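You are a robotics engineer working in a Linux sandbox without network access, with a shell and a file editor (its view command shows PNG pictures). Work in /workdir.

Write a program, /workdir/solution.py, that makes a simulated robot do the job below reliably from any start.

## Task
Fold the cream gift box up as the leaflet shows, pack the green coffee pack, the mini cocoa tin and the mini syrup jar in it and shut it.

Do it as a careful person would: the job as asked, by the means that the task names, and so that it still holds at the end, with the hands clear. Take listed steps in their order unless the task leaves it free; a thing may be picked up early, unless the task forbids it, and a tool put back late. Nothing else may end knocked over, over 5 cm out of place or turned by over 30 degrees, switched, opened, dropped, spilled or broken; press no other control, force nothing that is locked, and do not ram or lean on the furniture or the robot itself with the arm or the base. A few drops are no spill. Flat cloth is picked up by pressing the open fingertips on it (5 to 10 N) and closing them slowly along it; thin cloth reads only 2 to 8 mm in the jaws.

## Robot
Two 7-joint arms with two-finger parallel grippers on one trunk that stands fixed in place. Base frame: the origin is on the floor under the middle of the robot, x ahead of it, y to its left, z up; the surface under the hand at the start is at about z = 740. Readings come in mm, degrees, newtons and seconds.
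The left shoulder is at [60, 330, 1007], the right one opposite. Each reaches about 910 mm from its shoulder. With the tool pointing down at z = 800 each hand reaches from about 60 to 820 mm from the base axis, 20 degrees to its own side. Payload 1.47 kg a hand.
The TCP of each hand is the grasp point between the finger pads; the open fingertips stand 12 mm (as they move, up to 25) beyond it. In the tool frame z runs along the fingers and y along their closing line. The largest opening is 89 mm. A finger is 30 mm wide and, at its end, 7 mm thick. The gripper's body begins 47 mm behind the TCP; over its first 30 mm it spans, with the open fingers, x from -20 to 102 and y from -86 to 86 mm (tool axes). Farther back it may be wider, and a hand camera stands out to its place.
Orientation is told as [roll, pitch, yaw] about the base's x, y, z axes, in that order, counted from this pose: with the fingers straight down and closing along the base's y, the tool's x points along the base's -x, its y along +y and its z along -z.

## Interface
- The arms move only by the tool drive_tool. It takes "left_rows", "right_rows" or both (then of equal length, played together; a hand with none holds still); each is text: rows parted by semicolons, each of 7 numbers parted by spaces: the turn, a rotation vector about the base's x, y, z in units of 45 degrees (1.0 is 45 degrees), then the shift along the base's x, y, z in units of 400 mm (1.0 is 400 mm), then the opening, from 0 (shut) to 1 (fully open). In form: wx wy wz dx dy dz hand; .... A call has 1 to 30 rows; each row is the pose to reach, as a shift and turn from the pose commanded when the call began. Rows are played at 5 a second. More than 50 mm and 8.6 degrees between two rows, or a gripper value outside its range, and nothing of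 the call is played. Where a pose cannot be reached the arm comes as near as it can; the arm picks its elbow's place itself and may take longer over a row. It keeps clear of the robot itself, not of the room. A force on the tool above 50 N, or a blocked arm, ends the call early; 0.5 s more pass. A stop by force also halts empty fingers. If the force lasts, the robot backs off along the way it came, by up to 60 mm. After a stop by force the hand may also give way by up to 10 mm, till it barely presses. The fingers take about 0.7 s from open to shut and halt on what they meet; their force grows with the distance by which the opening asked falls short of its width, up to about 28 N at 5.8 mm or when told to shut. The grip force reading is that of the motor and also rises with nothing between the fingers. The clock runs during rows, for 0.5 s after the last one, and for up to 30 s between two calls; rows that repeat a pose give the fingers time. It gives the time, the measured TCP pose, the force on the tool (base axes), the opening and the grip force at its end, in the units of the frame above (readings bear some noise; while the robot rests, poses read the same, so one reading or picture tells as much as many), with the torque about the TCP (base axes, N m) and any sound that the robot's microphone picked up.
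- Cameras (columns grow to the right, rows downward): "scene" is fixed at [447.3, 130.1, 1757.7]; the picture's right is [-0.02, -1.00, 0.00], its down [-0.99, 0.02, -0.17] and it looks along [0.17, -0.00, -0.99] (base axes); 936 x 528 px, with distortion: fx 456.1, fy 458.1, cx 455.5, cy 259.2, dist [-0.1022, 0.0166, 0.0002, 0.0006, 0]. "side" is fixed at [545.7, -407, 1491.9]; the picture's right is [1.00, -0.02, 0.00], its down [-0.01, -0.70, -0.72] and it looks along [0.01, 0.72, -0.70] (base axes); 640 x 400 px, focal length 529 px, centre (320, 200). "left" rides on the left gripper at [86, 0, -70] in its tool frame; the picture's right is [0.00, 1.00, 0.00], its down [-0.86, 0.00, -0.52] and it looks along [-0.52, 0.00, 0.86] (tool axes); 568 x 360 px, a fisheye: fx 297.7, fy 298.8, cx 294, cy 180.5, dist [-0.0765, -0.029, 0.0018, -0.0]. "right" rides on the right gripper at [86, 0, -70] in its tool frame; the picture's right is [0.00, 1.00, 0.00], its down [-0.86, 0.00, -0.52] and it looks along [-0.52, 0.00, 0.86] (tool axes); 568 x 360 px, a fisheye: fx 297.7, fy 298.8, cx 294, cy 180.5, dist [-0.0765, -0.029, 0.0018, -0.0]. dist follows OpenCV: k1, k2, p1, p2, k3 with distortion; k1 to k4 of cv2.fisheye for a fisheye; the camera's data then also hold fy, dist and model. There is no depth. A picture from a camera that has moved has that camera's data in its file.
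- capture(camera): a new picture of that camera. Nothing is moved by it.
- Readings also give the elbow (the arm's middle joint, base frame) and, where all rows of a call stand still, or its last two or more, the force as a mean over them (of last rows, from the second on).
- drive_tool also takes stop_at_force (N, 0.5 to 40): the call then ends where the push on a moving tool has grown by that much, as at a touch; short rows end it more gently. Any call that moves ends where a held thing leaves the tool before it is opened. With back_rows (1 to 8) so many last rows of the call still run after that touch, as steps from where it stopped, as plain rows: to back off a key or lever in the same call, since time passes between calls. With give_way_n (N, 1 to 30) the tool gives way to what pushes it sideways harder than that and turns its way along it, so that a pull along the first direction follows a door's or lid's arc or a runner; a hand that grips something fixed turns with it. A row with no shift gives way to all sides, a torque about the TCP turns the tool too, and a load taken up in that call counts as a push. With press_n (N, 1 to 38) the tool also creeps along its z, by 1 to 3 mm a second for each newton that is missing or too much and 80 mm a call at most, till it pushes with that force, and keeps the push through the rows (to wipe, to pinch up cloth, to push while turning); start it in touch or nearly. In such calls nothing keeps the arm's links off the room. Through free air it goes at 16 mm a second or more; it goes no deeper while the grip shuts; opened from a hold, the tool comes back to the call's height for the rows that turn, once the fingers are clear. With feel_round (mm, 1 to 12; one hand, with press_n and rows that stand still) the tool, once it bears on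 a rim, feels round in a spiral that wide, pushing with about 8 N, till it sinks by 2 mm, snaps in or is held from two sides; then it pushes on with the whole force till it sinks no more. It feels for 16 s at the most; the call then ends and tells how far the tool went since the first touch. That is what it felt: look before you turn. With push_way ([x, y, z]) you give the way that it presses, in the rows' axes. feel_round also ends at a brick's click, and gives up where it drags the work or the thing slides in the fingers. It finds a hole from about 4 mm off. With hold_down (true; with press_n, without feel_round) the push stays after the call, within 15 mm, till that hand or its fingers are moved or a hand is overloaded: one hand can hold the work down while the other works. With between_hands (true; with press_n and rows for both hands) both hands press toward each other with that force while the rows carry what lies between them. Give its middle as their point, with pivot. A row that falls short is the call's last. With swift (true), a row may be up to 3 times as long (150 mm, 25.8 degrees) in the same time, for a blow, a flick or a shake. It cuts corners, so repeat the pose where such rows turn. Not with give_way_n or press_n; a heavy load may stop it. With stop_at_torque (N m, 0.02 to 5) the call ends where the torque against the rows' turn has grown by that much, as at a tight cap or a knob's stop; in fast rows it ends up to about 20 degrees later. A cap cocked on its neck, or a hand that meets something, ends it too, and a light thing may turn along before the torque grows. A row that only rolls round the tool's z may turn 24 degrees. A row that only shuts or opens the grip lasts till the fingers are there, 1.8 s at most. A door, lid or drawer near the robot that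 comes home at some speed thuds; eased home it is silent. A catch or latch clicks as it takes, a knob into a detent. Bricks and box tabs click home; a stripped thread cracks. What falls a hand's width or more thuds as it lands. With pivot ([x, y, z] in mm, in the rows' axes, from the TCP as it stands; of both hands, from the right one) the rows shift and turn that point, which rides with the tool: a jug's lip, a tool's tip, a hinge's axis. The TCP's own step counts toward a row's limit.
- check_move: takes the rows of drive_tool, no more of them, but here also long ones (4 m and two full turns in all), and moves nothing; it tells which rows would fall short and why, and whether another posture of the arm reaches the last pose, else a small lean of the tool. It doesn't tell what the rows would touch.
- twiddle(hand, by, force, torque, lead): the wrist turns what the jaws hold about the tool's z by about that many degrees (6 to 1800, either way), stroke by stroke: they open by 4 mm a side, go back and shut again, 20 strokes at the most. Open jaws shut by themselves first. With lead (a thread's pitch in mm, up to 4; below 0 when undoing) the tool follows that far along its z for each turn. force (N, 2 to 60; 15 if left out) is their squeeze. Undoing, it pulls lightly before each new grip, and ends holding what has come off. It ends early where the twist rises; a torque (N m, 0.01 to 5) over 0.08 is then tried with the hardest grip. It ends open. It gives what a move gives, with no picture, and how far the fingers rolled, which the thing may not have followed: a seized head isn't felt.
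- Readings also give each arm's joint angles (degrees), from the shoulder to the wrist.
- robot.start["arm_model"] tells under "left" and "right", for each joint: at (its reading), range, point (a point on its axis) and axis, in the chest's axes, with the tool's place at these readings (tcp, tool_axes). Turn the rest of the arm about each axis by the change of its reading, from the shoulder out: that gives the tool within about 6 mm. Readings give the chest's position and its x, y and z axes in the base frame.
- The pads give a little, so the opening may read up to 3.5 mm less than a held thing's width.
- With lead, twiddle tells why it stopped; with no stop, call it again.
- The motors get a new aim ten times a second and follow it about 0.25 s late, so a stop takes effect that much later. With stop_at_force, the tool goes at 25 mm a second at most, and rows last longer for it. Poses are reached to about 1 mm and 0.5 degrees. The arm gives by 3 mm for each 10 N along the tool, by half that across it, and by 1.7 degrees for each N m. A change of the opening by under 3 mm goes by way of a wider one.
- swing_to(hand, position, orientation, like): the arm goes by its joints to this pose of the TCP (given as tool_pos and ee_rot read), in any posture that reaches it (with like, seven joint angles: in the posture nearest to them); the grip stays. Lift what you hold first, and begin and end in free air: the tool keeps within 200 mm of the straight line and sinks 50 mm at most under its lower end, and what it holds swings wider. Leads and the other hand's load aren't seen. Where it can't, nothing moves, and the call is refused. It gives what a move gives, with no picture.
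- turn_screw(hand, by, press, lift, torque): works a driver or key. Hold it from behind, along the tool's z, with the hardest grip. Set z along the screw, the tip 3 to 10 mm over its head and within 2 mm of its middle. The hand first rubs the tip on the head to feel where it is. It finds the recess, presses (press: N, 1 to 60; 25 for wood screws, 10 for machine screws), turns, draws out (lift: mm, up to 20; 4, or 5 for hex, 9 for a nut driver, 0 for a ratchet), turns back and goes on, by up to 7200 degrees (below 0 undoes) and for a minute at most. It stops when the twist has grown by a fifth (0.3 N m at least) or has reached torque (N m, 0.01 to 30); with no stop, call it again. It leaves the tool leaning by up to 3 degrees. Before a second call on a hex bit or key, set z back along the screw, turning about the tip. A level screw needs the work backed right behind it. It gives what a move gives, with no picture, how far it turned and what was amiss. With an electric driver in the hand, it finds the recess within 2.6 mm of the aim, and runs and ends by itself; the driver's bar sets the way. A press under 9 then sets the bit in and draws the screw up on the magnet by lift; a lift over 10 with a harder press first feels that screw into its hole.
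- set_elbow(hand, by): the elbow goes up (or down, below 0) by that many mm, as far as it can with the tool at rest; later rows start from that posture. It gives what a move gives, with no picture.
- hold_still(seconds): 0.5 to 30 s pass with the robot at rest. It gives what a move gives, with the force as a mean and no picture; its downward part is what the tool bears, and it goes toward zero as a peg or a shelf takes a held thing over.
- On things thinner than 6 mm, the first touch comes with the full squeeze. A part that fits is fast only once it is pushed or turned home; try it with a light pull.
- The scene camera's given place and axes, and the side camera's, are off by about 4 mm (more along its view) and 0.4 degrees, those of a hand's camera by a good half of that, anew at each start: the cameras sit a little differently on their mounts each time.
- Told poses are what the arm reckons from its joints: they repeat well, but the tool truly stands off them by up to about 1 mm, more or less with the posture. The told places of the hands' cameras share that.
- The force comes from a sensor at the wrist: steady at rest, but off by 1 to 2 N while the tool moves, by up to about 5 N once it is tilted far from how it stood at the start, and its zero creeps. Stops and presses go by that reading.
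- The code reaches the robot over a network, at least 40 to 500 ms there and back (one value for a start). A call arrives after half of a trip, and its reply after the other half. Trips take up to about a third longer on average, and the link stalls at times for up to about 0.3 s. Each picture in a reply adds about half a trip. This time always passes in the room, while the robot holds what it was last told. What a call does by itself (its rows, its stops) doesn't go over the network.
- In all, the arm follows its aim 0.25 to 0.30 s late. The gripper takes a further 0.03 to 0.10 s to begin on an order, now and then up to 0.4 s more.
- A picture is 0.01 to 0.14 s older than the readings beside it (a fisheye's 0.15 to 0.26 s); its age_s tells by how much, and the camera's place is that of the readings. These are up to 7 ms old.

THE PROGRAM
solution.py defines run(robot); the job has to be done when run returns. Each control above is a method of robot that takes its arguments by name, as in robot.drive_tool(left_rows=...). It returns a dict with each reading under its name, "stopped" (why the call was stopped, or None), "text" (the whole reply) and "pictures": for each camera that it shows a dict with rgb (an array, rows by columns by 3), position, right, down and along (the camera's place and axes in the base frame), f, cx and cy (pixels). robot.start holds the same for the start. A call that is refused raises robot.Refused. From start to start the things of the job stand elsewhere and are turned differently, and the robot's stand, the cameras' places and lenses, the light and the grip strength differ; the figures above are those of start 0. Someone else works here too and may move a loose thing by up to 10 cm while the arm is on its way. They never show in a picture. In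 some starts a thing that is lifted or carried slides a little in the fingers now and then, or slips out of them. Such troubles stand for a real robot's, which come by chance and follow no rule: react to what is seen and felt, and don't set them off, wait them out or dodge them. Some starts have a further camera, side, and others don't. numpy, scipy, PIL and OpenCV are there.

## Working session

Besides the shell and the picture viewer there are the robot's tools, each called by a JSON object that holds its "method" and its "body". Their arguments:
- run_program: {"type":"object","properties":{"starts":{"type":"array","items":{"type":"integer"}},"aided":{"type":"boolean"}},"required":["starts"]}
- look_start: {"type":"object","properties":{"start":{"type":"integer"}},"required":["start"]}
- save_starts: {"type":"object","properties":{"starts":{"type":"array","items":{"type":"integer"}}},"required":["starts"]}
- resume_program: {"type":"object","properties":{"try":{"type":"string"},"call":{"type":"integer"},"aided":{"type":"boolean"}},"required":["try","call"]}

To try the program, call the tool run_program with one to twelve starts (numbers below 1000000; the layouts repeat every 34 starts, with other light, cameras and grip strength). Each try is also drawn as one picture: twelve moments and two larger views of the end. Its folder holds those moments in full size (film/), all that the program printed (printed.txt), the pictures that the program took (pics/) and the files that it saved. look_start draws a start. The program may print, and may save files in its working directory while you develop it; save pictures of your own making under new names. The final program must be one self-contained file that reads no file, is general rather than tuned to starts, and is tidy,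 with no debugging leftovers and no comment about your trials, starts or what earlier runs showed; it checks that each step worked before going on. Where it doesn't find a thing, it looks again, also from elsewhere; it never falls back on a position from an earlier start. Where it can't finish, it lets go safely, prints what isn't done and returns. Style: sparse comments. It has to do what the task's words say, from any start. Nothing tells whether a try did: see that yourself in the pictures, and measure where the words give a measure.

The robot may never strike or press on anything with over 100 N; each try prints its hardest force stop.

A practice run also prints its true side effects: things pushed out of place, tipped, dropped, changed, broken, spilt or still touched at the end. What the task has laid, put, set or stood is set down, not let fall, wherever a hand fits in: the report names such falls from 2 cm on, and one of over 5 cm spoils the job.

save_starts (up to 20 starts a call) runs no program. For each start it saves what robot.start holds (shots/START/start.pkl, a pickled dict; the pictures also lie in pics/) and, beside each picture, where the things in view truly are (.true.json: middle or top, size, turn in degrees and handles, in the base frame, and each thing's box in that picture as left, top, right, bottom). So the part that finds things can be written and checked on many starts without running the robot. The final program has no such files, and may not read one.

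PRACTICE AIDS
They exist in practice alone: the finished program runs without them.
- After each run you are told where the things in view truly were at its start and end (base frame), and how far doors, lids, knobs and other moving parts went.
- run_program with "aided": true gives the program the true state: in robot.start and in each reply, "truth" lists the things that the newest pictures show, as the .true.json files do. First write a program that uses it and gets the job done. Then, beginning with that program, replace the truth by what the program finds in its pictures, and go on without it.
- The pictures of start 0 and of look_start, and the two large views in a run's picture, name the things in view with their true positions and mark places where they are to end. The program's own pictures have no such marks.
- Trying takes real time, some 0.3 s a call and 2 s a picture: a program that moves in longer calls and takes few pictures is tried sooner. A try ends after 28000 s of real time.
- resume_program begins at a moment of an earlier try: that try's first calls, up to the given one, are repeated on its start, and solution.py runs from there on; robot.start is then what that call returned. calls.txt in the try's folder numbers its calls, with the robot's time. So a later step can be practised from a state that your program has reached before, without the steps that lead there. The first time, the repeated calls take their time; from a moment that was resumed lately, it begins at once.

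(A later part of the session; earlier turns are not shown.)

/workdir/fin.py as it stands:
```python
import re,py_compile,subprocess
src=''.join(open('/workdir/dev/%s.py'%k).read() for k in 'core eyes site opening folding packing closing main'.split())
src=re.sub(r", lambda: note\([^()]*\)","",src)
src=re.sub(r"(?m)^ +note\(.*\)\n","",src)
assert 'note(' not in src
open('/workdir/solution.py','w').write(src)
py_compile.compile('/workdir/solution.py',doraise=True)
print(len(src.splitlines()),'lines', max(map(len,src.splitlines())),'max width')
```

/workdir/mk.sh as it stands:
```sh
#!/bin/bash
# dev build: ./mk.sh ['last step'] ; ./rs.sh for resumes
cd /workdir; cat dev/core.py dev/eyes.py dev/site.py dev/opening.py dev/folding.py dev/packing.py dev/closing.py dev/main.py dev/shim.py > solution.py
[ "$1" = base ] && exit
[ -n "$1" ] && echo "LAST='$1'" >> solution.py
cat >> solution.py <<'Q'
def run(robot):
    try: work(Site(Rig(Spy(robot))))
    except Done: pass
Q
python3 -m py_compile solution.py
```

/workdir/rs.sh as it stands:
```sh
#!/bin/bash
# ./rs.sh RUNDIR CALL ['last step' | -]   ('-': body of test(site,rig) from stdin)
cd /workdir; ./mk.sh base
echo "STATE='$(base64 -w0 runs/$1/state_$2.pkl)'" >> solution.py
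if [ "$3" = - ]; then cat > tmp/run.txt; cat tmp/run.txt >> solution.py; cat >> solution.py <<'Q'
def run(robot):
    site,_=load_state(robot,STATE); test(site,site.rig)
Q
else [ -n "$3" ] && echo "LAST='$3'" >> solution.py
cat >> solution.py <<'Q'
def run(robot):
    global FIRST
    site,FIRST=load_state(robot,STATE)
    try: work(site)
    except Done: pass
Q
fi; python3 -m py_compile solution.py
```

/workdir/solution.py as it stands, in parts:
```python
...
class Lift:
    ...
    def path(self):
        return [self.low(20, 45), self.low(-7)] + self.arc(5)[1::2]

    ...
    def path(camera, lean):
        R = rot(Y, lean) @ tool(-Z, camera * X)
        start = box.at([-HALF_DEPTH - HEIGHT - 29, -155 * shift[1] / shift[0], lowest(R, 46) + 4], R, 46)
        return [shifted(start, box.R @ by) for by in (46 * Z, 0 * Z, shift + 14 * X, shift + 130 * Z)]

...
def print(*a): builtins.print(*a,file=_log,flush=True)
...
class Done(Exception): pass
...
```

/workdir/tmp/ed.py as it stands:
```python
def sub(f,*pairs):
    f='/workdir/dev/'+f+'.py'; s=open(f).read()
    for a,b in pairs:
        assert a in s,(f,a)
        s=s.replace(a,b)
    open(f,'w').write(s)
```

```bash
cd /workdir; cat dev/opening.py
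```

```text
def lowest(R, gap):
    """How far the lowest fingertip corner lies below the tip's middle."""
    return -min((R @ [x, y, 0])[2] for x in (-15, 15) for y in (-gap / 2 - 6, gap / 2 + 6))


def leaning(side, camera, lean, toward=0.):
    """The hand leaning out to one side of the box, and toward its front."""
    return rot(Y, -toward) @ rot(X, -side * lean) @ tool(-Z, camera)


def pin_path(box, x, y, R):
    pin = box.at([x, y, CARD + 4 + lowest(R, 0)], R, 0)
    return [backed(pin, 60), pin]


class Lift:
    """Gets the fingers' narrow sides under the edge of the front wall, which lies flat, and raises it.

    One finger drags the edge up by friction; the other stays low and then takes it over."""
    GAP = 26

    def __init__(self, box, y, camera, lean):
        self.edge, self.camera, self.lean, self.level = box.sub([-HALF_DEPTH - HEIGHT, y, 0]), camera, lean, 0.

    def pose(self, finger, x, z=0., lean=0., yaw=0., roll=0.):
        R = rot(Y, -lean) @ rot(Z, yaw) @ rot(X, roll) @ tool(-Z, self.camera * X)
        y = finger * (self.GAP / 2 + 3)
        corner = tip(self.GAP, 15 * self.camera, -y * self.camera)
        floor = lowest(R, self.GAP) + (R @ (corner - tip(self.GAP)))[2]
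        return self.edge.at([x, y, self.level + max(z, floor)], R, self.GAP, corner)

    def low(self, x, z=0.):
        return self.pose(1, x, z, yaw=-4, roll=-.7)

    def swap(self, x):
        return [self.pose(1, x + .5 * k / 3, yaw=-4, roll=7.5 * k / 3) for k in (1, 2, 3)] + [
            self.pose(1, x + .5, roll=7.5), self.pose(-1, x + .5, yaw=6, roll=7.5)]

    def arc(self, x):
        path = []
        for a in (7, 10, 14, 19, 25, 32, 40, 50, 60, 70, 80):
            lean = np.interp(a, [4, 25, 60, 90], [0, self.lean, self.lean, 10])
            under, fade = np.interp(a, [10, 30, 60], [3, 5, 12]), max(0, 1 - a / 40)
            path.append(self.pose(-1, x * (.4 + .6 * fade) + HEIGHT * (1 - cos(a)) + under * sin(lean),
                                  HEIGHT * sin(a) - under * cos(lean), lean, 6 * fade, 7.5 * fade))
        over = [self.pose(-1, HEIGHT + 2 - 38 * cos(a), 38 * sin(a), 10) for a in (95, 110, 123, 110, 90, 70, 50)]
        return path + over + [self.pose(-1, 5, 42, 12), self.pose(-1, 0, 75, 5)]

    def path(self):
        return [self.low(20, 45), self.low(-7)] + self.arc(5)[1::2]

    def sound(self, rig, h):
        """Takes the table's level from the top of the card, since the edge may overhang the table."""
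        rig.go(h, self.low(20, 45), self.low(20, CARD + 3), step=25)
        start = rig.cmd[h][0][2]
        touch = rig.feel(h, -Z, 1.5, 7, .8)
        if touch is None:
            raise Trouble('the front wall was not felt')
        self.level = 3 - start + rig.cmd[h][0][2] + touch / 3 + .4
        note(rig, 'level %.1f' % self.level, h)

    def run(self, rig, h, push):
        rig.go(h, self.low(20, 8), self.low(-7, 8), self.low(-7, 3), self.low(-7), step=12)
        rest = rig.force(h)
        for x in np.arange(-1, 20, 1.5):
            rig.go(h, self.low(x), step=2.5)
            f = self.edge.R.T @ (rig.force(h) - rest)
            if -f[0] - .4 * max(f[2], 0) > push:
                note(rig, 'edge at %.1f' % x, h)
                rig.go(h, *self.swap(x), turn=3)
                rig.go(h, *self.arc(x + .5), step=9, turn=5)
                return True
        rig.go(h, self.low(x, 45))
        return False


def plan_lift(site):
    """Which hand lifts the front wall and how, and how the other pins the base meanwhile."""
    rig, box, best = site.rig, site.box, None
    hands = sorted(HANDS, key=lambda h: -SIDE[h] * (-box.R[1, 0] - .3))
    for h, lean, camera in itertools.product(hands, (25, 14), (-1, 1)):
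        away = box.R.T @ (SIDE[OTHER[h]] * Y - .4 * X)
        y = -36 if away[1] > 0 else 36
        lift = Lift(box, y, camera, lean)
        if site.clearance(lift.edge.out([[-20, -12, 0], [-20, 12, 0]])).min() < 22:
            lift = Lift(box, -y, camera, lean)
        plan = rig.choose(h, [lift.path()])
        if plan.least < (best[0] if best else 0):
            continue
        ways = sorted((-90, -60, -30, 0, 30, 60, 90), key=lambda a: -(rot(Z, a) @ X) @ away)
        pins = [pin_path(box, 10, 10 * sin(a), rot(Z, a) @ rot(Y, 35) @ tool(-Z, side)) for a in ways[:4] for side in (X, -Y, Y)]
        pin = rig.choose(OTHER[h], pins, plan)
        least = min(plan.least, pin.least) - (lean < 25) * 8
        if not best or least > best[0]:
            best = least, h, lift, plan, pin.path
        if least > 18:
            break
    return best if best and best[0] > 4 else None


def draw_nearer(site):
    """Pushes a blank whose front wall faces away, and is out of reach, toward the robot by that wall's edge."""
    rig, box, outline = site.rig, site.box, site.outline()

    def free(shift):
        return site.clearance(box.out(outline + shift)).min() > 10 and box.out(shift + 55 * X)[0] > site.edges[0] + 60

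    shifts = [shift for a in (0, -16, 16) for shift in itertools.takewhile(free, np.outer(range(30, 161, 10), rot(Z, a) @ X))]
    if not shifts:
        raise Trouble('neither hand can get at the front wall')
    shift = min(shifts, key=lambda shift: box.out(shift)[0] + abs(shift[1]))

    def path(camera, lean):
        R = rot(Y, lean) @ tool(-Z, camera * X)
        start = box.at([-HALF_DEPTH - HEIGHT - 29, -155 * shift[1] / shift[0], lowest(R, 46) + 4], R, 46)
        return [shifted(start, box.R @ by) for by in (46 * Z, 0 * Z, shift + 14 * X, shift + 130 * Z)]

    options = [(h, rig.choose(h, [path(camera, lean) for lean in (10, 20) for camera in (1, -1)])) for h in HANDS]
    h, plan = max(options, key=lambda option: option[1].score)
    rig.go(h, rig.follow(h, plan).path[1], step=25)
    touch = rig.feel(h, -Z, 1.5, 9, .8)
    if touch is None:
        raise Trouble('the table was not felt')
    rig.move(h, Z * (touch / 3 + .3))
    rig.move(h, box.R @ (shift + 14 * X), step=10)
    rig.move(h, box.R @ [-10, 0, 60])
    site.place(box.sub(shift))
    rig.park(h)


def raise_front(site):
    rig = site.rig
    site.loose.add('front')
    site.shape({})
    for attempt in range(6):
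        choice = plan_lift(site)
        if not choice:
            draw_nearer(site)
            site.locate(HANDS)
            continue
        _, h, lift, plan, pin = choice
        other = OTHER[h]
        rig.follow(h, plan)
        rig.enter(other, pin, beside=plan)
        done, box = False, site.box
        if site.locate() < 15:
            rig.go(other, pin[-1], step=25)
            rig.press(other, 30)
            if site.locate() < 15:
                lift.edge = site.box.sub(box.into(lift.edge.o))
                lift.sound(rig, h)
                done = lift.run(rig, h, 7) or lift.run(rig, h, 5)
                note(rig, 'lifted', h)
            rig.go(other, pin[-1], shifted(pin[-1], 10 * Z), step=6)
            rig.go(other, pin[0])
        rig.park(other, h)
        site.locate(HANDS)
        if done:
            return site.confirm('front', 54, 30)
    raise Trouble('the front wall could not be raised')


SLOPES = 60, 75, 90


def home_of(site):
    """Where the box is folded: square to the robot, in easy reach of both hands and with room round it."""
    front, right, _ = site.edges
    spots = [Frame.flat(front + x, right + y, 0) for x in range(55, 280, 10) for y in (105, 120, 135)]
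    reach = np.r_[site.outline(), [[u, 235, 0] for u in (-75, -20, 35, 95)], [[170, v, 0] for v in (-90, 0, 90, 150)]]
    return max(spots, key=lambda spot: 4 * min(site.clearance(spot.out(reach)).min(), 25)
               - .5 * abs(spot.o[1] - 60) - abs(spot.o[0] - 470))


def route(site, goal, turn):
    """Frames along which the blank slides clear of other things to a goal, and the least clearance on the way."""
    start, cell, turns = site.box, 14., max(1, round(abs(turn) / 5))
    front, right, _ = site.edges
    outline = site.outline()
    outlines = [outline @ rot(Z, goal.yaw - turn * k / turns).T for k in range(turns + 1)]
    scale = np.array([cell, cell, 2.5 * abs(turn) / turns])

    @functools.cache
    def room(node):
        middle = goal.o + [cell * node[0], cell * node[1], 0]
        return min(site.clearance(middle + outlines[node[2]]).min(), middle[0] - front - 20, middle[1] - right - 20)

    first = (*np.round((start.o - goal.o)[:2] / cell).astype(int), turns)
    heap, came = [(0, 0, first, None)], {}
    while (0, 0, 0) not in came:
        _, cost, node, before = heapq.heappop(heap)
        if node in came:
            continue
        came[node] = before
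        for step in itertools.product((-1, 0, 1), (-1, 0, 1), (0, -1)):
            to = tuple(a + b for a, b in zip(node, step))
            if to not in came and to[2] >= 0:
                total = cost + np.linalg.norm(scale * step) + .15 * np.clip(25 - room(to), 0, 40) ** 2
                heapq.heappush(heap, (total + 1.3 * np.linalg.norm(scale * to), total, to, node))
    nodes = [(0, 0, 0)]
    while came[nodes[-1]]:
        nodes.append(came[nodes[-1]])
    smooth = ndimage.uniform_filter1d(np.array(nodes[::-1], float), 3, axis=0)[2:-1:2]
    frames = [Frame.flat(*goal.o[:2] + cell * node[:2], goal.yaw - turn * node[2] / turns) for node in smooth]
    return frames + [goal], min(map(room, nodes[:max(len(nodes) - 3, 1)]))


def front_grip(box, y, camera, gap=0., lean=0.):
    """Fingers astride the front wall where it stands upright."""
    R = leaning(camera, camera * Y, lean)
    return box.at([-HALF_DEPTH, y, CARD / 2 + 13 + lowest(R, 0)], R, gap)


def front_catch(box, y, camera, rest, slope):
    """Fingers at a slope close on the front wall. They follow its edge, which would jam on a pad."""
    R = rot(Y, slope - 90) @ tool(-Z, camera * Y)

    def astride(wall, play):
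        across = 38 * np.tan(np.radians(slope - wall))
        gap = abs(across) + CARD + play
        u, v, w = [-HALF_DEPTH - HEIGHT * cos(wall), y, CARD / 2 + HEIGHT * sin(wall)] + rot(Y, slope - 90) @ [across / 2, 0, -38]
        return box.at([u, v, max(w, 6 + lowest(R, gap) - 4 * cos(slope))], R, gap)

    return [backed(astride(rest, 18), 65), astride(rest, 18), *[astride(wall, 6) for wall in np.linspace(rest, slope, 4)]]


def leaned(box, grip, angle):
    """The hand that holds the front wall, with that wall at an angle."""
    return turned(grip, box.out([-HALF_DEPTH, 0, CARD / 2]), box.R @ Y, angle - 90)


def tipped(box, grip, angle):
    """The hand that holds the front wall, with the base raised about its back edge."""
    return shifted(grip, box.R @ [1 - cos(angle), 0, sin(angle)] * 2 * HALF_DEPTH)


def plan_carry(site, home):
    """A hand, its grip and the frames through which it takes the blank: all the way home if it can."""
    rig, box = site.rig, site.box
    turn = wrap(home.yaw - box.yaw)
    routes = [route(site, home, t) for t in [turn] + [turn - 360 * np.sign(turn)] * int(abs(turn) > 140)]
    routes.sort(key=lambda found: -min(found[1], 15))
    options = []
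    for part in (1, .6, .3):
        for (frames, room), (h, y, camera) in itertools.product(routes, (
                ('right', -60, -1), ('right', 60, 1), ('left', 60, 1), ('left', -60, -1), ('right', -60, 1), ('left', 60, -1))):
            frames = frames[:max(1, round(part * len(frames)))]
            path = [front_grip(frame, y, camera) for frame in [box] + frames]
            last = (h, y, camera) == ('right', -60, -1) and frames[-1] is home
            if last:
                grip = path[-1]
                path += [*[tipped(home, grip, a) for a in (45, 90, 45)], grip, leaned(home, grip, 45), grip]
            elif len(routes[0][0]) < 3:
                continue
            plan = rig.choose(h, [front_catch(box, y, camera, site.angles['front'], slope) + path for slope in SLOPES], enough=15)
            options.append((min(plan.least, 15) + min(room, 10) + 10 * part + 3 * last, h, y, camera, frames, plan, last))
            if plan.least > 15 and room > 5:
                return options[-1][1:]
    return max(options, key=lambda option: option[0])[1:]


def bring_home(site):
    """Takes the box by its front wall to where it is folded. The right hand ends holding that wall upright."""
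    rig = site.rig
    for attempt in range(8):
        site.locate(HANDS)
        site.confirm('front', 54, 30)
        site.spot_items(site.look('scene'))
        h, y, camera, frames, plan, last = plan_carry(site, home_of(site))
        rig.follow(h, plan)
        if site.locate() > 8:
            continue
        catch = front_catch(site.box, y, camera, site.angles['front'], SLOPES[plan.number])
        rig.go(h, catch[1], step=25, touch=15)
        rig.go(h, *catch[2:], step=8, turn=5)
        rig.take(h, 'front wall', 1.2, 5)
        rig.go(h, *[front_grip(frame, y, camera) for frame in [site.box] + frames], step=15, turn=5)
        rig.bear(h, 2)
        site.place(frames[-1])
        site.shape({'front': 90})
        if last:
            site.look_from(site.box.out([60, 150, 0]), [X, rot(Z, 45) @ X, Y, -Y], 200)
            if site.locate() < 20:
                return
        rig.held.pop(h)
        rig.go(h, *front_catch(site.box, y, camera, 54, 90)[::-1], step=8)
        rig.park(h)
    raise Trouble('the box could not be brought to a place for folding')
```

```bash
cd /workdir; cat dev/eyes.py
```

```text
# The blank, in the frame of its base: x toward the lid, y to the left. Hinges lie at half the card's thickness.
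CARD, HALF_DEPTH, HALF_WIDTH, HEIGHT = 2.6, 51.4, 93.2, 51.1
EAR_HINGE, LID, WING_HINGE = 90., 99.7, 82.


def mirrored(half):
    return half + [(x, -y) for x, y in half[::-1]]


def panels():
    """Name, parent, hinge point, hinge axis and outline of each panel of the flat blank."""
    top = HALF_DEPTH + HEIGHT
    yield 'base', None, (0, 0), X, mirrored([(-52, 93.2), (52, 93.2)])
    yield 'front', 'base', (-HALF_DEPTH, 0), Y, mirrored([(-91, 3), (-94, 8), (-102, 11), (-102, 91), (-51, 91)])
    yield 'back', 'base', (HALF_DEPTH, 0), -Y, mirrored([(51, 90), (top, 90)])
    yield 'lid', 'back', (top, 0), -Y, mirrored([(top, 82), (top + LID, 82)])
    yield 'tuck', 'lid', (top + LID, 0), -Y, mirrored([(202, 77), (227, 77), (237, 74.3), (244.3, 67), (247, 57)])
    for side, hand in HAND.items():
        for name, parent, hinge, outline in (
                ('front ear', 'front', EAR_HINGE, [(-54, 90), (-54, 138), (-85, 138), (-99, 114), (-100, 90)]),
                ('back ear', 'back', EAR_HINGE, [(54, 90), (54, 138), (85, 138), (99, 114), (100, 90)]),
                ('wall', 'base', HALF_WIDTH, [(-52.5, 93), (-52.5, 144.3), (52.5, 144.3), (52.5, 93)]),
                ('rim', hand + ' wall', 144.3, [(-52, 144), (-49, 151.1), (49, 151.1), (52, 144)]),
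                ('inner wall', hand + ' rim', 151.1, [(-49, 151), (-46, 201.5), (46, 201.5), (49, 151)]),
                ('wing', 'lid', WING_HINGE, [(106, 82), (110, 95), (120, 105), (150, 124), (181, 124), (196, 82)])):
            yield hand + ' ' + name, parent, (0, side * hinge), side * X, [(x, side * y) for x, y in outline]


def card_shape(angles, loose=()):
    """The faces of the box with its creases at these angles, each with whether it hangs on no loose crease."""
    placed, firm, faces = {None: WORLD}, {None: True}, []
    for name, parent, hinge, axis, outline in panels():
        hinge, turn = np.array([*hinge, CARD / 2]), rot(axis, angles.get(name, 0))
        placed[name], firm[name] = placed[parent].sub(hinge - turn @ hinge, turn), firm[parent] and name not in loose
        faces += [(placed[name].out([(x, y, z) for x, y in outline]), firm[name]) for z in (0, CARD)]
    return faces


def prism(outline, height):
    low, high = (np.array([(x, y, z) for x, y in outline], float) for z in (0, height))
    sides = [np.array([low[k - 1], low[k], high[k], high[k - 1]]) for k in range(len(low))]
    return [(face, True) for face in [low, high] + sides]


def ring(face, step):
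    """Points along the edges of a face, and the way each edge runs."""
    points, ways = [], []
    for a, b in zip(face, np.roll(face, -1, 0)):
        n = int(np.linalg.norm(b - a) / step) + 1
        points += [a + (b - a) * (k + .5) / n for k in range(n)]
        ways += [unit(b - a)] * n
    return np.array(points), np.array(ways)


def yellowness(rgb):
    """Low on the blue table and higher on everything that lies on it, in light and shade alike."""
    level = np.log(rgb + 6)
    return (level[..., 0] + level[..., 1]) / 2 - level[..., 2]


class View:
    """A picture. The mount is the camera's error: a shift (mm) and a turn (degrees) in its own axes."""

    def __init__(self, picture, mount):
        self.data, self.mount = picture, mount
        self.rgb = picture['rgb'].astype(np.float32)
        self.told = Frame(picture['position'], np.stack([picture[k] for k in ('right', 'down', 'along')], 1))

    def pixels(self, points):
        camera = self.told.sub(self.mount[:3], Rotation.from_rotvec(np.radians(self.mount[3:])).as_matrix())
        x, y, z = np.moveaxis(camera.into(points), -1, 0)
        k = self.data.get('dist', np.zeros(5))
        off = np.hypot(x, y) + 1e-9
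        if self.data.get('model') == 'fisheye':
            r = np.minimum(np.arctan2(off, z), 1.3)
            gain = r * np.polyval([*k[3::-1], 1], r * r) / off
            x, y = x * gain, y * gain
        else:
            z = np.maximum(z, off / 1.7)
            x, y, r2 = x / z, y / z, (off / z) ** 2
            gain = np.polyval([k[4], k[1], k[0], 1], r2)
            x, y = (x * gain + 2 * k[2] * x * y + k[3] * (r2 + 2 * x * x), y * gain + 2 * k[3] * x * y + k[2] * (r2 + 2 * y * y))
        f = self.data['f']
        return np.stack([f * x + self.data['cx'], self.data.get('fy', f) * y + self.data['cy']], -1)

    def read(self, pixels, image=None):
        """The values at a two-dimensional array of pixels; NaN outside the picture."""
        image = self.rgb if image is None else image
        return cv2.remap(image, pixels.astype(np.float32), None, cv2.INTER_LINEAR, borderValue=(np.nan,) * 4)

    def cover(self, faces, frame):
        mask = np.zeros(self.rgb.shape[:2], np.uint8)
        for face, _ in faces:
            corners = np.concatenate([np.linspace(a, b, 5)[:-1] for a, b in zip(face, np.roll(face, -1, 0))])
            cv2.fillPoly(mask, [(self.pixels(frame.out(corners)) * 16).astype(np.int32)], 1, shift=4)
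        return mask.astype(np.float32)

    def contour(self, faces, frame):
        """The points of the trusted faces that lie on the silhouette, their pixels and the outward normals there."""
        points, ways = (np.concatenate(k) for k in zip(*[ring(face, 6) for face, sure in faces if sure]))
        at = self.pixels(frame.out(points))
        way = self.pixels(frame.out(points + ways)) - at
        normal = way[:, ::-1] * [1, -1] / (np.linalg.norm(way, axis=1, keepdims=True) + 1e-9)
        covered = self.read(at[:, None] + normal[:, None] * np.array([-3, -1.2, 1.2, 3])[:, None], self.cover(faces, frame))
        behind, ahead = covered[:, :2].mean(1), covered[:, 2:].mean(1)
        keep = np.abs(behind - ahead) > .85
        return points[keep], at[keep], (normal * np.sign(behind - ahead)[:, None])[keep]

    def edges(self, faces, frame, reach):
        """Where the silhouette's points truly meet the table, within reach (mm); and how many were looked for."""
        points, at, normal = self.contour(faces, frame)
        if not len(points):
            return points, at, normal, 0
        n = int(reach * self.data['f'] / np.linalg.norm(self.told.o - frame.o)) + 2
        steps = np.arange(-n - 4, n + 5)
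        rgb = self.read(at[:, None] + normal[:, None] * steps[:, None])
        yellow = ndimage.uniform_filter1d(np.nan_to_num(yellowness(rgb), nan=9), 3)
        inside, outside = yellow[:, 1:-7], yellow[:, 7:-1]
        table = np.percentile(outside.min(1), 25)
        fall = np.where((outside < table + .25) & (inside < 3), np.minimum(inside - outside, .5), 0)
        linear = np.nan_to_num(rgb[..., :2].mean(-1) - np.exp(table) * rgb[..., 2])
        slope = np.maximum(linear[:, 3:-5] - linear[:, 5:-3], 0) * (fall > .22)
        best = np.argmax(fall * (1 + slope / (slope.max(1, keepdims=True) + 1)) - .1 * np.abs(steps[4:-4]) / n, 1)
        weight = slope ** 2 * (np.abs(np.arange(2 * n + 1) - best[:, None]) <= 2)
        found = weight.sum(1) > 0
        shift = weight @ steps[4:-4] / (weight.sum(1) + 1e-9)
        return points[found], (at + normal * shift[:, None])[found], normal[found], len(points)


def met(views, faces, frame):
    """How many points of the silhouette lie on edges that only the trusted faces account for, and how many it has."""
    hits, total = 0, 1
    for view in views:
        points, at, normal, count = view.edges(faces, frame, 3)
        total += count
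        if len(points):
            pixels, others = view.pixels(frame.out(points)), view.cover([face for face in faces if not face[1]], frame)
            own = view.read((pixels - 2 * normal)[None], others)[0] < .5
            hits += (own & (np.abs(((pixels - at) * normal).sum(1)) < 1.5)).sum()
    return hits, total


def fit(views, faces, frame, reach=12., calibrate=False):
    """Lays a shape's silhouette on the pictures. Gives its frame and the share of the silhouette that was met."""
    mounts = list({id(view.mount): view.mount for view in views}.values()) if calibrate else []
    doubt = np.tile([3, 3, 3, .3, .3, .3], len(mounts))
    for far in (reach, reach / 2, 3, 2):
        seen = [view.edges(faces, frame, far) for view in views]

        def misses(x):
            for mount, value in zip(mounts, x[3:].reshape(-1, 6)):
                mount[:] = value
            pose = Frame.flat(*x[:3])
            return np.concatenate([((view.pixels(pose.out(points)) - at) * normal).sum(1)
                                   for view, (points, at, normal, _) in zip(views, seen)])

        def cost(x):
            e = misses(x) / (.5 + far / 6)
            return np.r_[np.sign(e) * np.sqrt(np.log1p(e * e)), (x[:3] - start[:3]) / 4, 2 * x[3:] / doubt]

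        start = np.concatenate([frame.o[:2], [frame.yaw], *mounts])
        x = optimize.least_squares(cost, start, max_nfev=15).x
        frame, e = Frame.flat(*x[:3]), misses(x)
    return frame, (np.abs(e) < 1.5).sum() / max(sum(k[3] for k in seen), 1)


class Chart:
    """A picture redrawn on a level plane: rows run along x, columns along y."""
    CELL = 3.
    CORNER = np.array([120., -420.])
    POINTS = CORNER + CELL * np.moveaxis(np.mgrid[:380, :380], 0, -1)

    def __init__(self, view, height=0.):
        self.view = view
        self.pixels = view.pixels(np.dstack([self.POINTS, np.full(self.POINTS.shape[:2], TABLE + height)]))
        self.rgb = view.read(self.pixels, cv2.GaussianBlur(view.rgb, (0, 0), .7))
        yellow, red = yellowness(self.rgb), np.log((self.rgb[..., 0] + 6) / (self.rgb[..., 1] + 6))
        lit = np.where(self.rgb.max(-1) > 25, yellow, np.nan)[70:260, 130:330]
        table = yellow < np.nanpercentile(lit, 8) + .1
        self.yellow, self.red = yellow - np.median(yellow[table]), red - np.median(red[table])
        self.blue = self.yellow < .14

    def edges(self):
        """The blue table's front, right and left edge."""
        blue = ndimage.binary_opening(self.blue, iterations=3)
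        rows, columns = (np.flatnonzero(blue.sum(axis) > 25) for axis in (1, 0))
        return (*self.POINTS[rows[0], columns[0]] - self.CELL / 2, self.POINTS[0, columns[-1], 1])

    def within(self, front, right, left, depth):
        x, y = np.moveaxis(self.POINTS, -1, 0)
        return (x > front) & (x < front + depth) & (y > right) & (y < left)

    def cover(self, faces, frame):
        return self.view.read(self.pixels, self.view.cover(faces, frame)) > .5

    def shadow(self, faces, frame, margin=4):
        return ndimage.binary_dilation(self.cover(faces, frame), iterations=margin)

    def leaflet(self, front, right, left):
        """The middle of the leaflet's foot, with x running away from it."""
        sheet = [(np.array(mirrored([(0, 212), (65, 212)])) @ [[1, 0, 1.85], [0, 1, 0]], True)]
        allowed = self.within(front + 300, right + 150, left - 150, 300)
        return self.search(sheet, np.array([front + 440, (left + right) / 2]), range(-30, 31, 2), allowed).sub([-4, 0, 0])

    def spot(self, item, allowed):
        """Where the most of an item's colour lies amid blue, if there is enough of it."""
        colour = ndimage.uniform_filter((item.colour(self.yellow, self.red) & allowed).astype(float), 13)
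        blue = self.blue.astype(float)
        around = (ndimage.uniform_filter(blue, 37) * 37 ** 2 - ndimage.uniform_filter(blue, 25) * 25 ** 2) / (37 ** 2 - 25 ** 2)
        score = ndimage.gaussian_filter(colour, 3) * (around > .3)
        return self.POINTS[np.unravel_index(score.argmax(), score.shape)] if score.max() > item.share else None

    def tint(self, item, card):
        """Where an item's colour shows amid card, if there is enough of it. What is dark counts a little too."""
        level = np.log(self.rgb.mean(-1) + 6)
        yellow, red, level = (k - np.nanmedian(k[card]) for k in (self.yellow, self.red, level))
        colour = item.colour(yellow + .45, red + .28) & card
        return np.where(card, colour - .4 * level, 0) if colour.sum() > 20 else None

    def search(self, faces, near, yaws, allowed, image=None):
        """The frame at which a shape's silhouette best parts something from the table, or an image's high from its low."""
        image = np.nan_to_num(np.clip(self.yellow - .25, -.2, .2) if image is None else image).astype(np.float32)
        cell, best = np.round((near - self.CORNER) / self.CELL).astype(int), (-np.inf, None)
        half = int(max(np.abs(face).max() for face, _ in faces) * 1.25 / self.CELL) + 6
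        patch = np.dstack([self.POINTS[tuple(cell)] + self.CELL * np.moveaxis(np.mgrid[-half:half + 1, -half:half + 1], 0, -1),
                           np.full((2 * half + 1,) * 2, TABLE)])
        padded, pixels = np.pad(image, half), self.view.pixels(patch)
        for yaw in yaws:
            mask = np.nan_to_num(self.view.read(pixels, self.view.cover(faces, Frame.flat(*self.POINTS[tuple(cell)], yaw))))
            score = cv2.matchTemplate(padded, mask - cv2.GaussianBlur(mask, (0, 0), 4), cv2.TM_CCORR) * allowed
            if score.max() > best[0]:
                best = score.max(), Frame.flat(*self.POINTS[np.unravel_index(score.argmax(), score.shape)], yaw)
        return best[1]


class Item:
    """Something to pack: its size, its place in the box and its colour against the table's."""

    def __init__(self, name, size, slot, share, colour):
        self.name, self.size, self.slot, self.share, self.colour = name, size, slot, share, colour
        self.round = size[0] == size[1]
        self.radius = size[0] / 2 if self.round else np.hypot(*size[:2]) / 2
        self.frame, self.packed, self.dropped, self.sightings = None, False, False, []
        corners = [(cos(a), sin(a)) for a in range(0, 360, 20)] if self.round else [(1, 1), (-1, 1), (-1, -1), (1, -1)]
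        self.faces = prism(np.array(corners) * size[:2] / 2, size[2])


def goods():
    return [Item('coffee pack', (75, 42, 32), (4, -46), .3, lambda yellow, red: (yellow > .2) & (red < .2 * yellow)),
            Item('cocoa tin', (44, 44, 37), (22, 8), .07, lambda yellow, red: (red > .4) & (red > .8 * yellow)),
            Item('syrup jar', (40, 40, 40), (-15, 43), .12, lambda yellow, red: (yellow > .68) & (red < .58 * yellow))]
```

```bash
cd /workdir; python3 - <<'P'
import sys; sys.path.insert(0,'tmp')
from ed import sub
sub('main',("except (Trouble, site.rig.robot.Refused) as trouble:\n                print('Trouble in","except Exception as trouble:\n                print('Trouble in"))
sub('shim',("class Done(Exception)","class Done(BaseException)"))
P
grep -n "Done" mk.sh rs.sh tmp/mock.py; python3 fin.py; python3 -m pyflakes solution.py 2>&1 | head; grep -n "#" solution.py; cp solution.py tmp/final_v1.py
```

```text
mk.sh:9:    except Done: pass
rs.sh:15:    except Done: pass
1793 lines 136 max width
python3.13: No module named pyflakes
143:        self.low[3] += 15  # The elbow is never quite straight.
269:                # Card that gives way in the jaws reads like a lost load.
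359:        # Near a joint's limit the arm swings its elbow of its own accord.
379:            # Near a singular shoulder or wrist there is no telling which way the arm turns.
495:# The blank, in the frame of its base: x toward the lid, y to the left. Hinges lie at half the card's thickness.
832:        # A faint outline will do where a picture from elsewhere has shown the item in the same place.
```

{"method": "run_program", "body": {"starts": [200,201,202,203,204,205,206,207,208,209,210,211]}}

```text
start 200: the program ran to its end; ended at 627 s after 379 calls; force stops 0; side effects: none; picture: runs/081_start200/film.png
truly, at the start (base frame, mm): cream gift box middle [513.0, 142.0, 741.0], turned -94.0 degrees; green coffee pack middle [565.0, 435.0, 756.0], turned 156.0 degrees; cream gift box inside top [517.0, 142.0, 743.0], turned -94.0 degrees; mini cocoa tin middle [701.0, 529.0, 758.0], turned -76.0 degrees; mini syrup jar middle [433.0, 446.0, 760.0], turned 11.0 degrees; cream gift box right wall top middle [502.0, -5.0, 741.0], turned to -0.0 degrees (shut 90.0, open 0.0); cream gift box right front ear middle [429.0, 36.0, 741.0], turned to -0.0 degrees (shut 90.0, open 0.0); cream gift box right outer wall middle [504.0, 24.0, 741.0], turned to -0.0 degrees (shut 90.0, open 0.0); cream gift box right inner wall middle [500.0, -33.0, 741.0], turned to 0.0 degrees (shut 90.0, open 0.0); cream gift box right back ear middle [580.0, 25.0, 741.0], turned to 0.0 degrees (shut 90.0, open 0.0); cream gift box front wall middle [437.0, 148.0, 741.0], turned to 0.0 degrees (shut 90.0, open 0.0); cream gift box back wall middle [590.0, 137.0, 741.0], turned to -0.0 degrees (shut 90.0, open 0.0); cream gift box right lid wing middle [659.0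, 31.0, 741.0], turned to 0.0 degrees (shut 90.0, open 0.0); cream gift box left inner wall middle [526.0, 318.0, 741.0], turned to 0.0 degrees (shut 90.0, open 0.0); cream gift box left wall top middle [524.0, 290.0, 741.0], turned to -0.0 degrees (shut 90.0, open 0.0); cream gift box lid middle [665.0, 131.0, 741.0], turned to -0.0 degrees (shut 90.0, open 0.0)
truly, at the end (base frame, mm): cream gift box middle [469.0, 51.0, 741.0], turned -89.0 degrees; green coffee pack middle [472.0, 1.0, 759.0], turned 91.0 degrees; cream gift box inside top [473.0, 51.0, 743.0], turned -89.0 degrees; mini cocoa tin middle [492.0, 60.0, 761.0], turned -136.0 degrees; mini syrup jar middle [455.0, 94.0, 763.0], turned -18.0 degrees; cream gift box left wall top middle [467.0, 141.0, 792.0], turned to 90.8 degrees (shut 90.0, open 0.0); cream gift box left front ear middle [435.0, 140.0, 768.0], turned to 89.4 degrees (shut 90.0, open 0.0); cream gift box left outer wall middle [467.0, 144.0, 767.0], turned to 89.4 degrees (shut 90.0, open 0.0); cream gift box left lid wing middle [466.0, 133.0, 774.0], turned to 89.4 degrees (shut 90.0, open 0.0); cream gift box left inner wall middle [467.0, 137.0, 768.0], turned to 88.4 degrees (shut 90.0, open 0.0); cream gift box left back ear middle [495.0, 141.0, 765.0], turned to 89.4 degrees (shut 90.0, open 0.0); cream gift box lid middle [469.0, 51.0, 792.0], turned to 89.1 degrees (shut 90.0, open 0.0); cream gift box tuck flap middle [419.0, 49.0, 769.0], turned to 89.9 degrees (shut 90.0, open 0.0); cream gift box front wall middle [415.0, 49.0, 767.0], turned to 84.0 degrees (shut 90.0, open 0.0); cream gift box back wall middle [520.0, 52.0, 767.0], turned to 91.5 degrees (shut 90.0, open 0.0); cream gift box right wall top middle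 [471.0, -40.0, 792.0], turned to 92.3 degrees (shut 90.0, open 0.0)
truly, parts that move: cream gift box right wall top turns from 90 (shut) to 0 (open) degrees: -0 at the start, -0 to 94.8 on the way, 92.3 at the end; cream gift box right front ear turns from 90 (shut) to 0 (open) degrees: -0 at the start, -0 to 151.3 on the way, 89.4 at the end; cream gift box right outer wall turns from 90 (shut) to 0 (open) degrees: -0 at the start, -0 to 90.5 on the way, 89.4 at the end; cream gift box right inner wall turns from 90 (shut) to 0 (open) degrees: 0 at the start, 0 to 105.4 on the way, 86.9 at the end; cream gift box right back ear turns from 90 (shut) to 0 (open) degrees: 0 at the start, -0.7 to 148.4 on the way, 89.4 at the end; cream gift box front wall turns from 90 (shut) to 0 (open) degrees: 0 at the start, 0 to 91.4 on the way, 84 at the end; cream gift box back wall turns from 90 (shut) to 0 (open) degrees: -0 at the start, -0.1 to 139.8 on the way, 91.5 at the end; cream gift box right lid wing turns from 90 (shut) to 0 (open) degrees: 0 at the start, -1.3 to 172 on the way, 89.1 at the end
The box is folded, packed and shut.

start 201: the program ran to its end; ended at 705 s after 424 calls; force stops 1, the hardest at 50 N; side effects: none; picture: runs/081_start201/film.png
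truly, at the start (base frame, mm): cream gift box middle [402.0, 175.0, 741.0], turned -91.0 degrees; green coffee pack middle [547.0, 383.0, 756.0], turned -176.0 degrees; cream gift box inside top [406.0, 175.0, 743.0], turned -91.0 degrees; mini cocoa tin middle [481.0, 501.0, 758.0], turned 40.0 degrees; mini syrup jar middle [470.0, 404.0, 760.0], turned 119.0 degrees; cream gift box right back ear middle [476.0, 62.0, 741.0], turned to 0.0 degrees (shut 90.0, open 0.0); cream gift box right lid wing middle [554.0, 73.0, 741.0], turned to 0.0 degrees (shut 90.0, open 0.0); cream gift box right outer wall middle [400.0, 56.0, 741.0], turned to -0.0 degrees (shut 90.0, open 0.0); cream gift box right wall top middle [400.0, 28.0, 741.0], turned to -0.0 degrees (shut 90.0, open 0.0); cream gift box right inner wall middle [400.0, 0.0, 741.0], turned to 0.0 degrees (shut 90.0, open 0.0); cream gift box back wall middle [479.0, 175.0, 741.0], turned to -0.0 degrees (shut 90.0, open 0.0); cream gift box lid middle [554.0, 174.0, 741.0], turned to -0.0 degrees (shut 90.0, open 0.0); cream gift box left inner wall middle [404.0, 351.0, 741.0], turned to 0.0 degrees (shut 90.0, open 0.0); cream gift box left wall top middle [404.0, 323.0, 741.0], turned to -0.0 degrees (shut 90.0, open 0.0); cream gift box right front ear middle [325.0, 64.0, 741.0], turned to -0.0 degrees (shut 90.0, open 0.0); cream gift box left front ear middle [328.0, 288.0, 741.0], turned to -0.0 degrees (shut 90.0, open 0.0)
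truly, at the end (base frame, mm): cream gift box middle [427.0, -5.0, 741.0], turned -90.0 degrees; green coffee pack middle [432.0, -51.0, 759.0], turned 90.0 degrees; cream gift box inside top [431.0, -5.0, 743.0], turned -90.0 degrees; mini cocoa tin middle [451.0, 4.0, 761.0], turned -78.0 degrees; mini syrup jar middle [413.0, 41.0, 763.0], turned 90.0 degrees; cream gift box left wall top middle [427.0, 86.0, 792.0], turned to 90.6 degrees (shut 90.0, open 0.0); cream gift box left front ear middle [395.0, 86.0, 768.0], turned to 89.4 degrees (shut 90.0, open 0.0); cream gift box left outer wall middle [427.0, 89.0, 767.0], turned to 89.4 degrees (shut 90.0, open 0.0); cream gift box left lid wing middle [427.0, 78.0, 773.0], turned to 89.3 degrees (shut 90.0, open 0.0); cream gift box left inner wall middle [427.0, 82.0, 768.0], turned to 88.6 degrees (shut 90.0, open 0.0); cream gift box left back ear middle [456.0, 86.0, 765.0], turned to 89.4 degrees (shut 90.0, open 0.0); cream gift box right wall top middle [427.0, -95.0, 792.0], turned to 92.5 degrees (shut 90.0, open 0.0); cream gift box right front ear middle [396.0, -95.0, 768.0], turned to 89.4 degrees (shut 90.0, open 0.0); cream gift box right outer wall middle [427.0, -98.0, 767.0], turned to 89.4 degrees (shut 90.0, open 0.0); cream gift box lid middle [428.0, -5.0, 792.0], turned to 89.3 degrees (shut 90.0, open 0.0); cream gift box right lid wing middle [427.0, -87.0, 773.0], turned to 89.7 degrees (shut 90.0, open 0.0)
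truly, parts that move: cream gift box right back ear turns from 90 (shut) to 0 (open) degrees: 0 at the start, -0.7 to 151.4 on the way, 89.4 at the end; cream gift box right lid wing turns from 90 (shut) to 0 (open) degrees: 0 at the start, -1.3 to 172 on the way, 89.7 at the end; cream gift box right outer wall turns from 90 (shut) to 0 (open) degrees: -0 at the start, -0 to 90.5 on the way, 89.4 at the end; cream gift box right wall top turns from 90 (shut) to 0 (open) degrees: -0 at the start, -0 to 94.9 on the way, 92.5 at the end; cream gift box right inner wall turns from 90 (shut) to 0 (open) degrees: 0 at the start, 0 to 107.4 on the way, 86.7 at the end; cream gift box back wall turns from 90 (shut) to 0 (open) degrees: -0 at the start, -0 to 139.9 on the way, 91.5 at the end; cream gift box lid turns from 90 (shut) to 0 (open) degrees: -0 at the start, -0.4 to 89.3 on the way, 89.3 at the end; cream gift box left inner wall turns from 90 (shut) to 0 (open) degrees: 0 at the start, 0 to 105.6 on the way, 88.6 at the end
Trouble in the step "raise the front wall": a move was stopped: stopped in row 8 (left hand): the force on the tool passed its limit at 50 N (the readings are from after the stop); the commanded pose is now the measured one
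Trouble in the step "pack the coffee pack": the coffee pack is not in the fingers: they read 0.0 mm
The box is folded, packed and shut.

start 202: the program ran to its end; ended at 717 s after 442 calls; force stops 1, the hardest at 50 N; side effects: none; picture: runs/081_start202/film.png
truly, at the start (base frame, mm): cream gift box middle [581.0, 76.0, 741.0], turned -67.0 degrees; green coffee pack middle [465.0, 355.0, 756.0], turned 172.0 degrees; cream gift box inside top [584.0, 78.0, 743.0], turned -67.0 degrees; mini cocoa tin middle [740.0, 475.0, 758.0], turned 20.0 degrees; mini syrup jar middle [667.0, 381.0, 760.0], turned -17.0 degrees; cream gift box front wall middle [510.0, 47.0, 741.0], turned to 0.0 degrees (shut 90.0, open 0.0); cream gift box right front ear middle [554.0, -56.0, 741.0], turned to -0.0 degrees (shut 90.0, open 0.0); cream gift box right outer wall middle [627.0, -34.0, 741.0], turned to -0.0 degrees (shut 90.0, open 0.0); cream gift box left front ear middle [468.0, 151.0, 741.0], turned to -0.0 degrees (shut 90.0, open 0.0); cream gift box right wall top middle [638.0, -60.0, 741.0], turned to -0.0 degrees (shut 90.0, open 0.0); cream gift box right inner wall middle [649.0, -86.0, 741.0], turned to 0.0 degrees (shut 90.0, open 0.0); cream gift box left outer wall middle [535.0, 186.0, 741.0], turned to -0.0 degrees (shut 90.0, open 0.0); cream gift box back wall middle [652.0, 106.0, 741.0], turned to -0.0 degrees (shut 90.0, open 0.0); cream gift box right back ear middle [694.0, 2.0, 741.0], turned to 0.0 degrees (shut 90.0, open 0.0); cream gift box left wall top middle [524.0, 213.0, 741.0], turned to -0.0 degrees (shut 90.0, open 0.0); cream gift box left inner wall middle [513.0, 238.0, 741.0], turned to 0.0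 degrees (shut 90.0, open 0.0)
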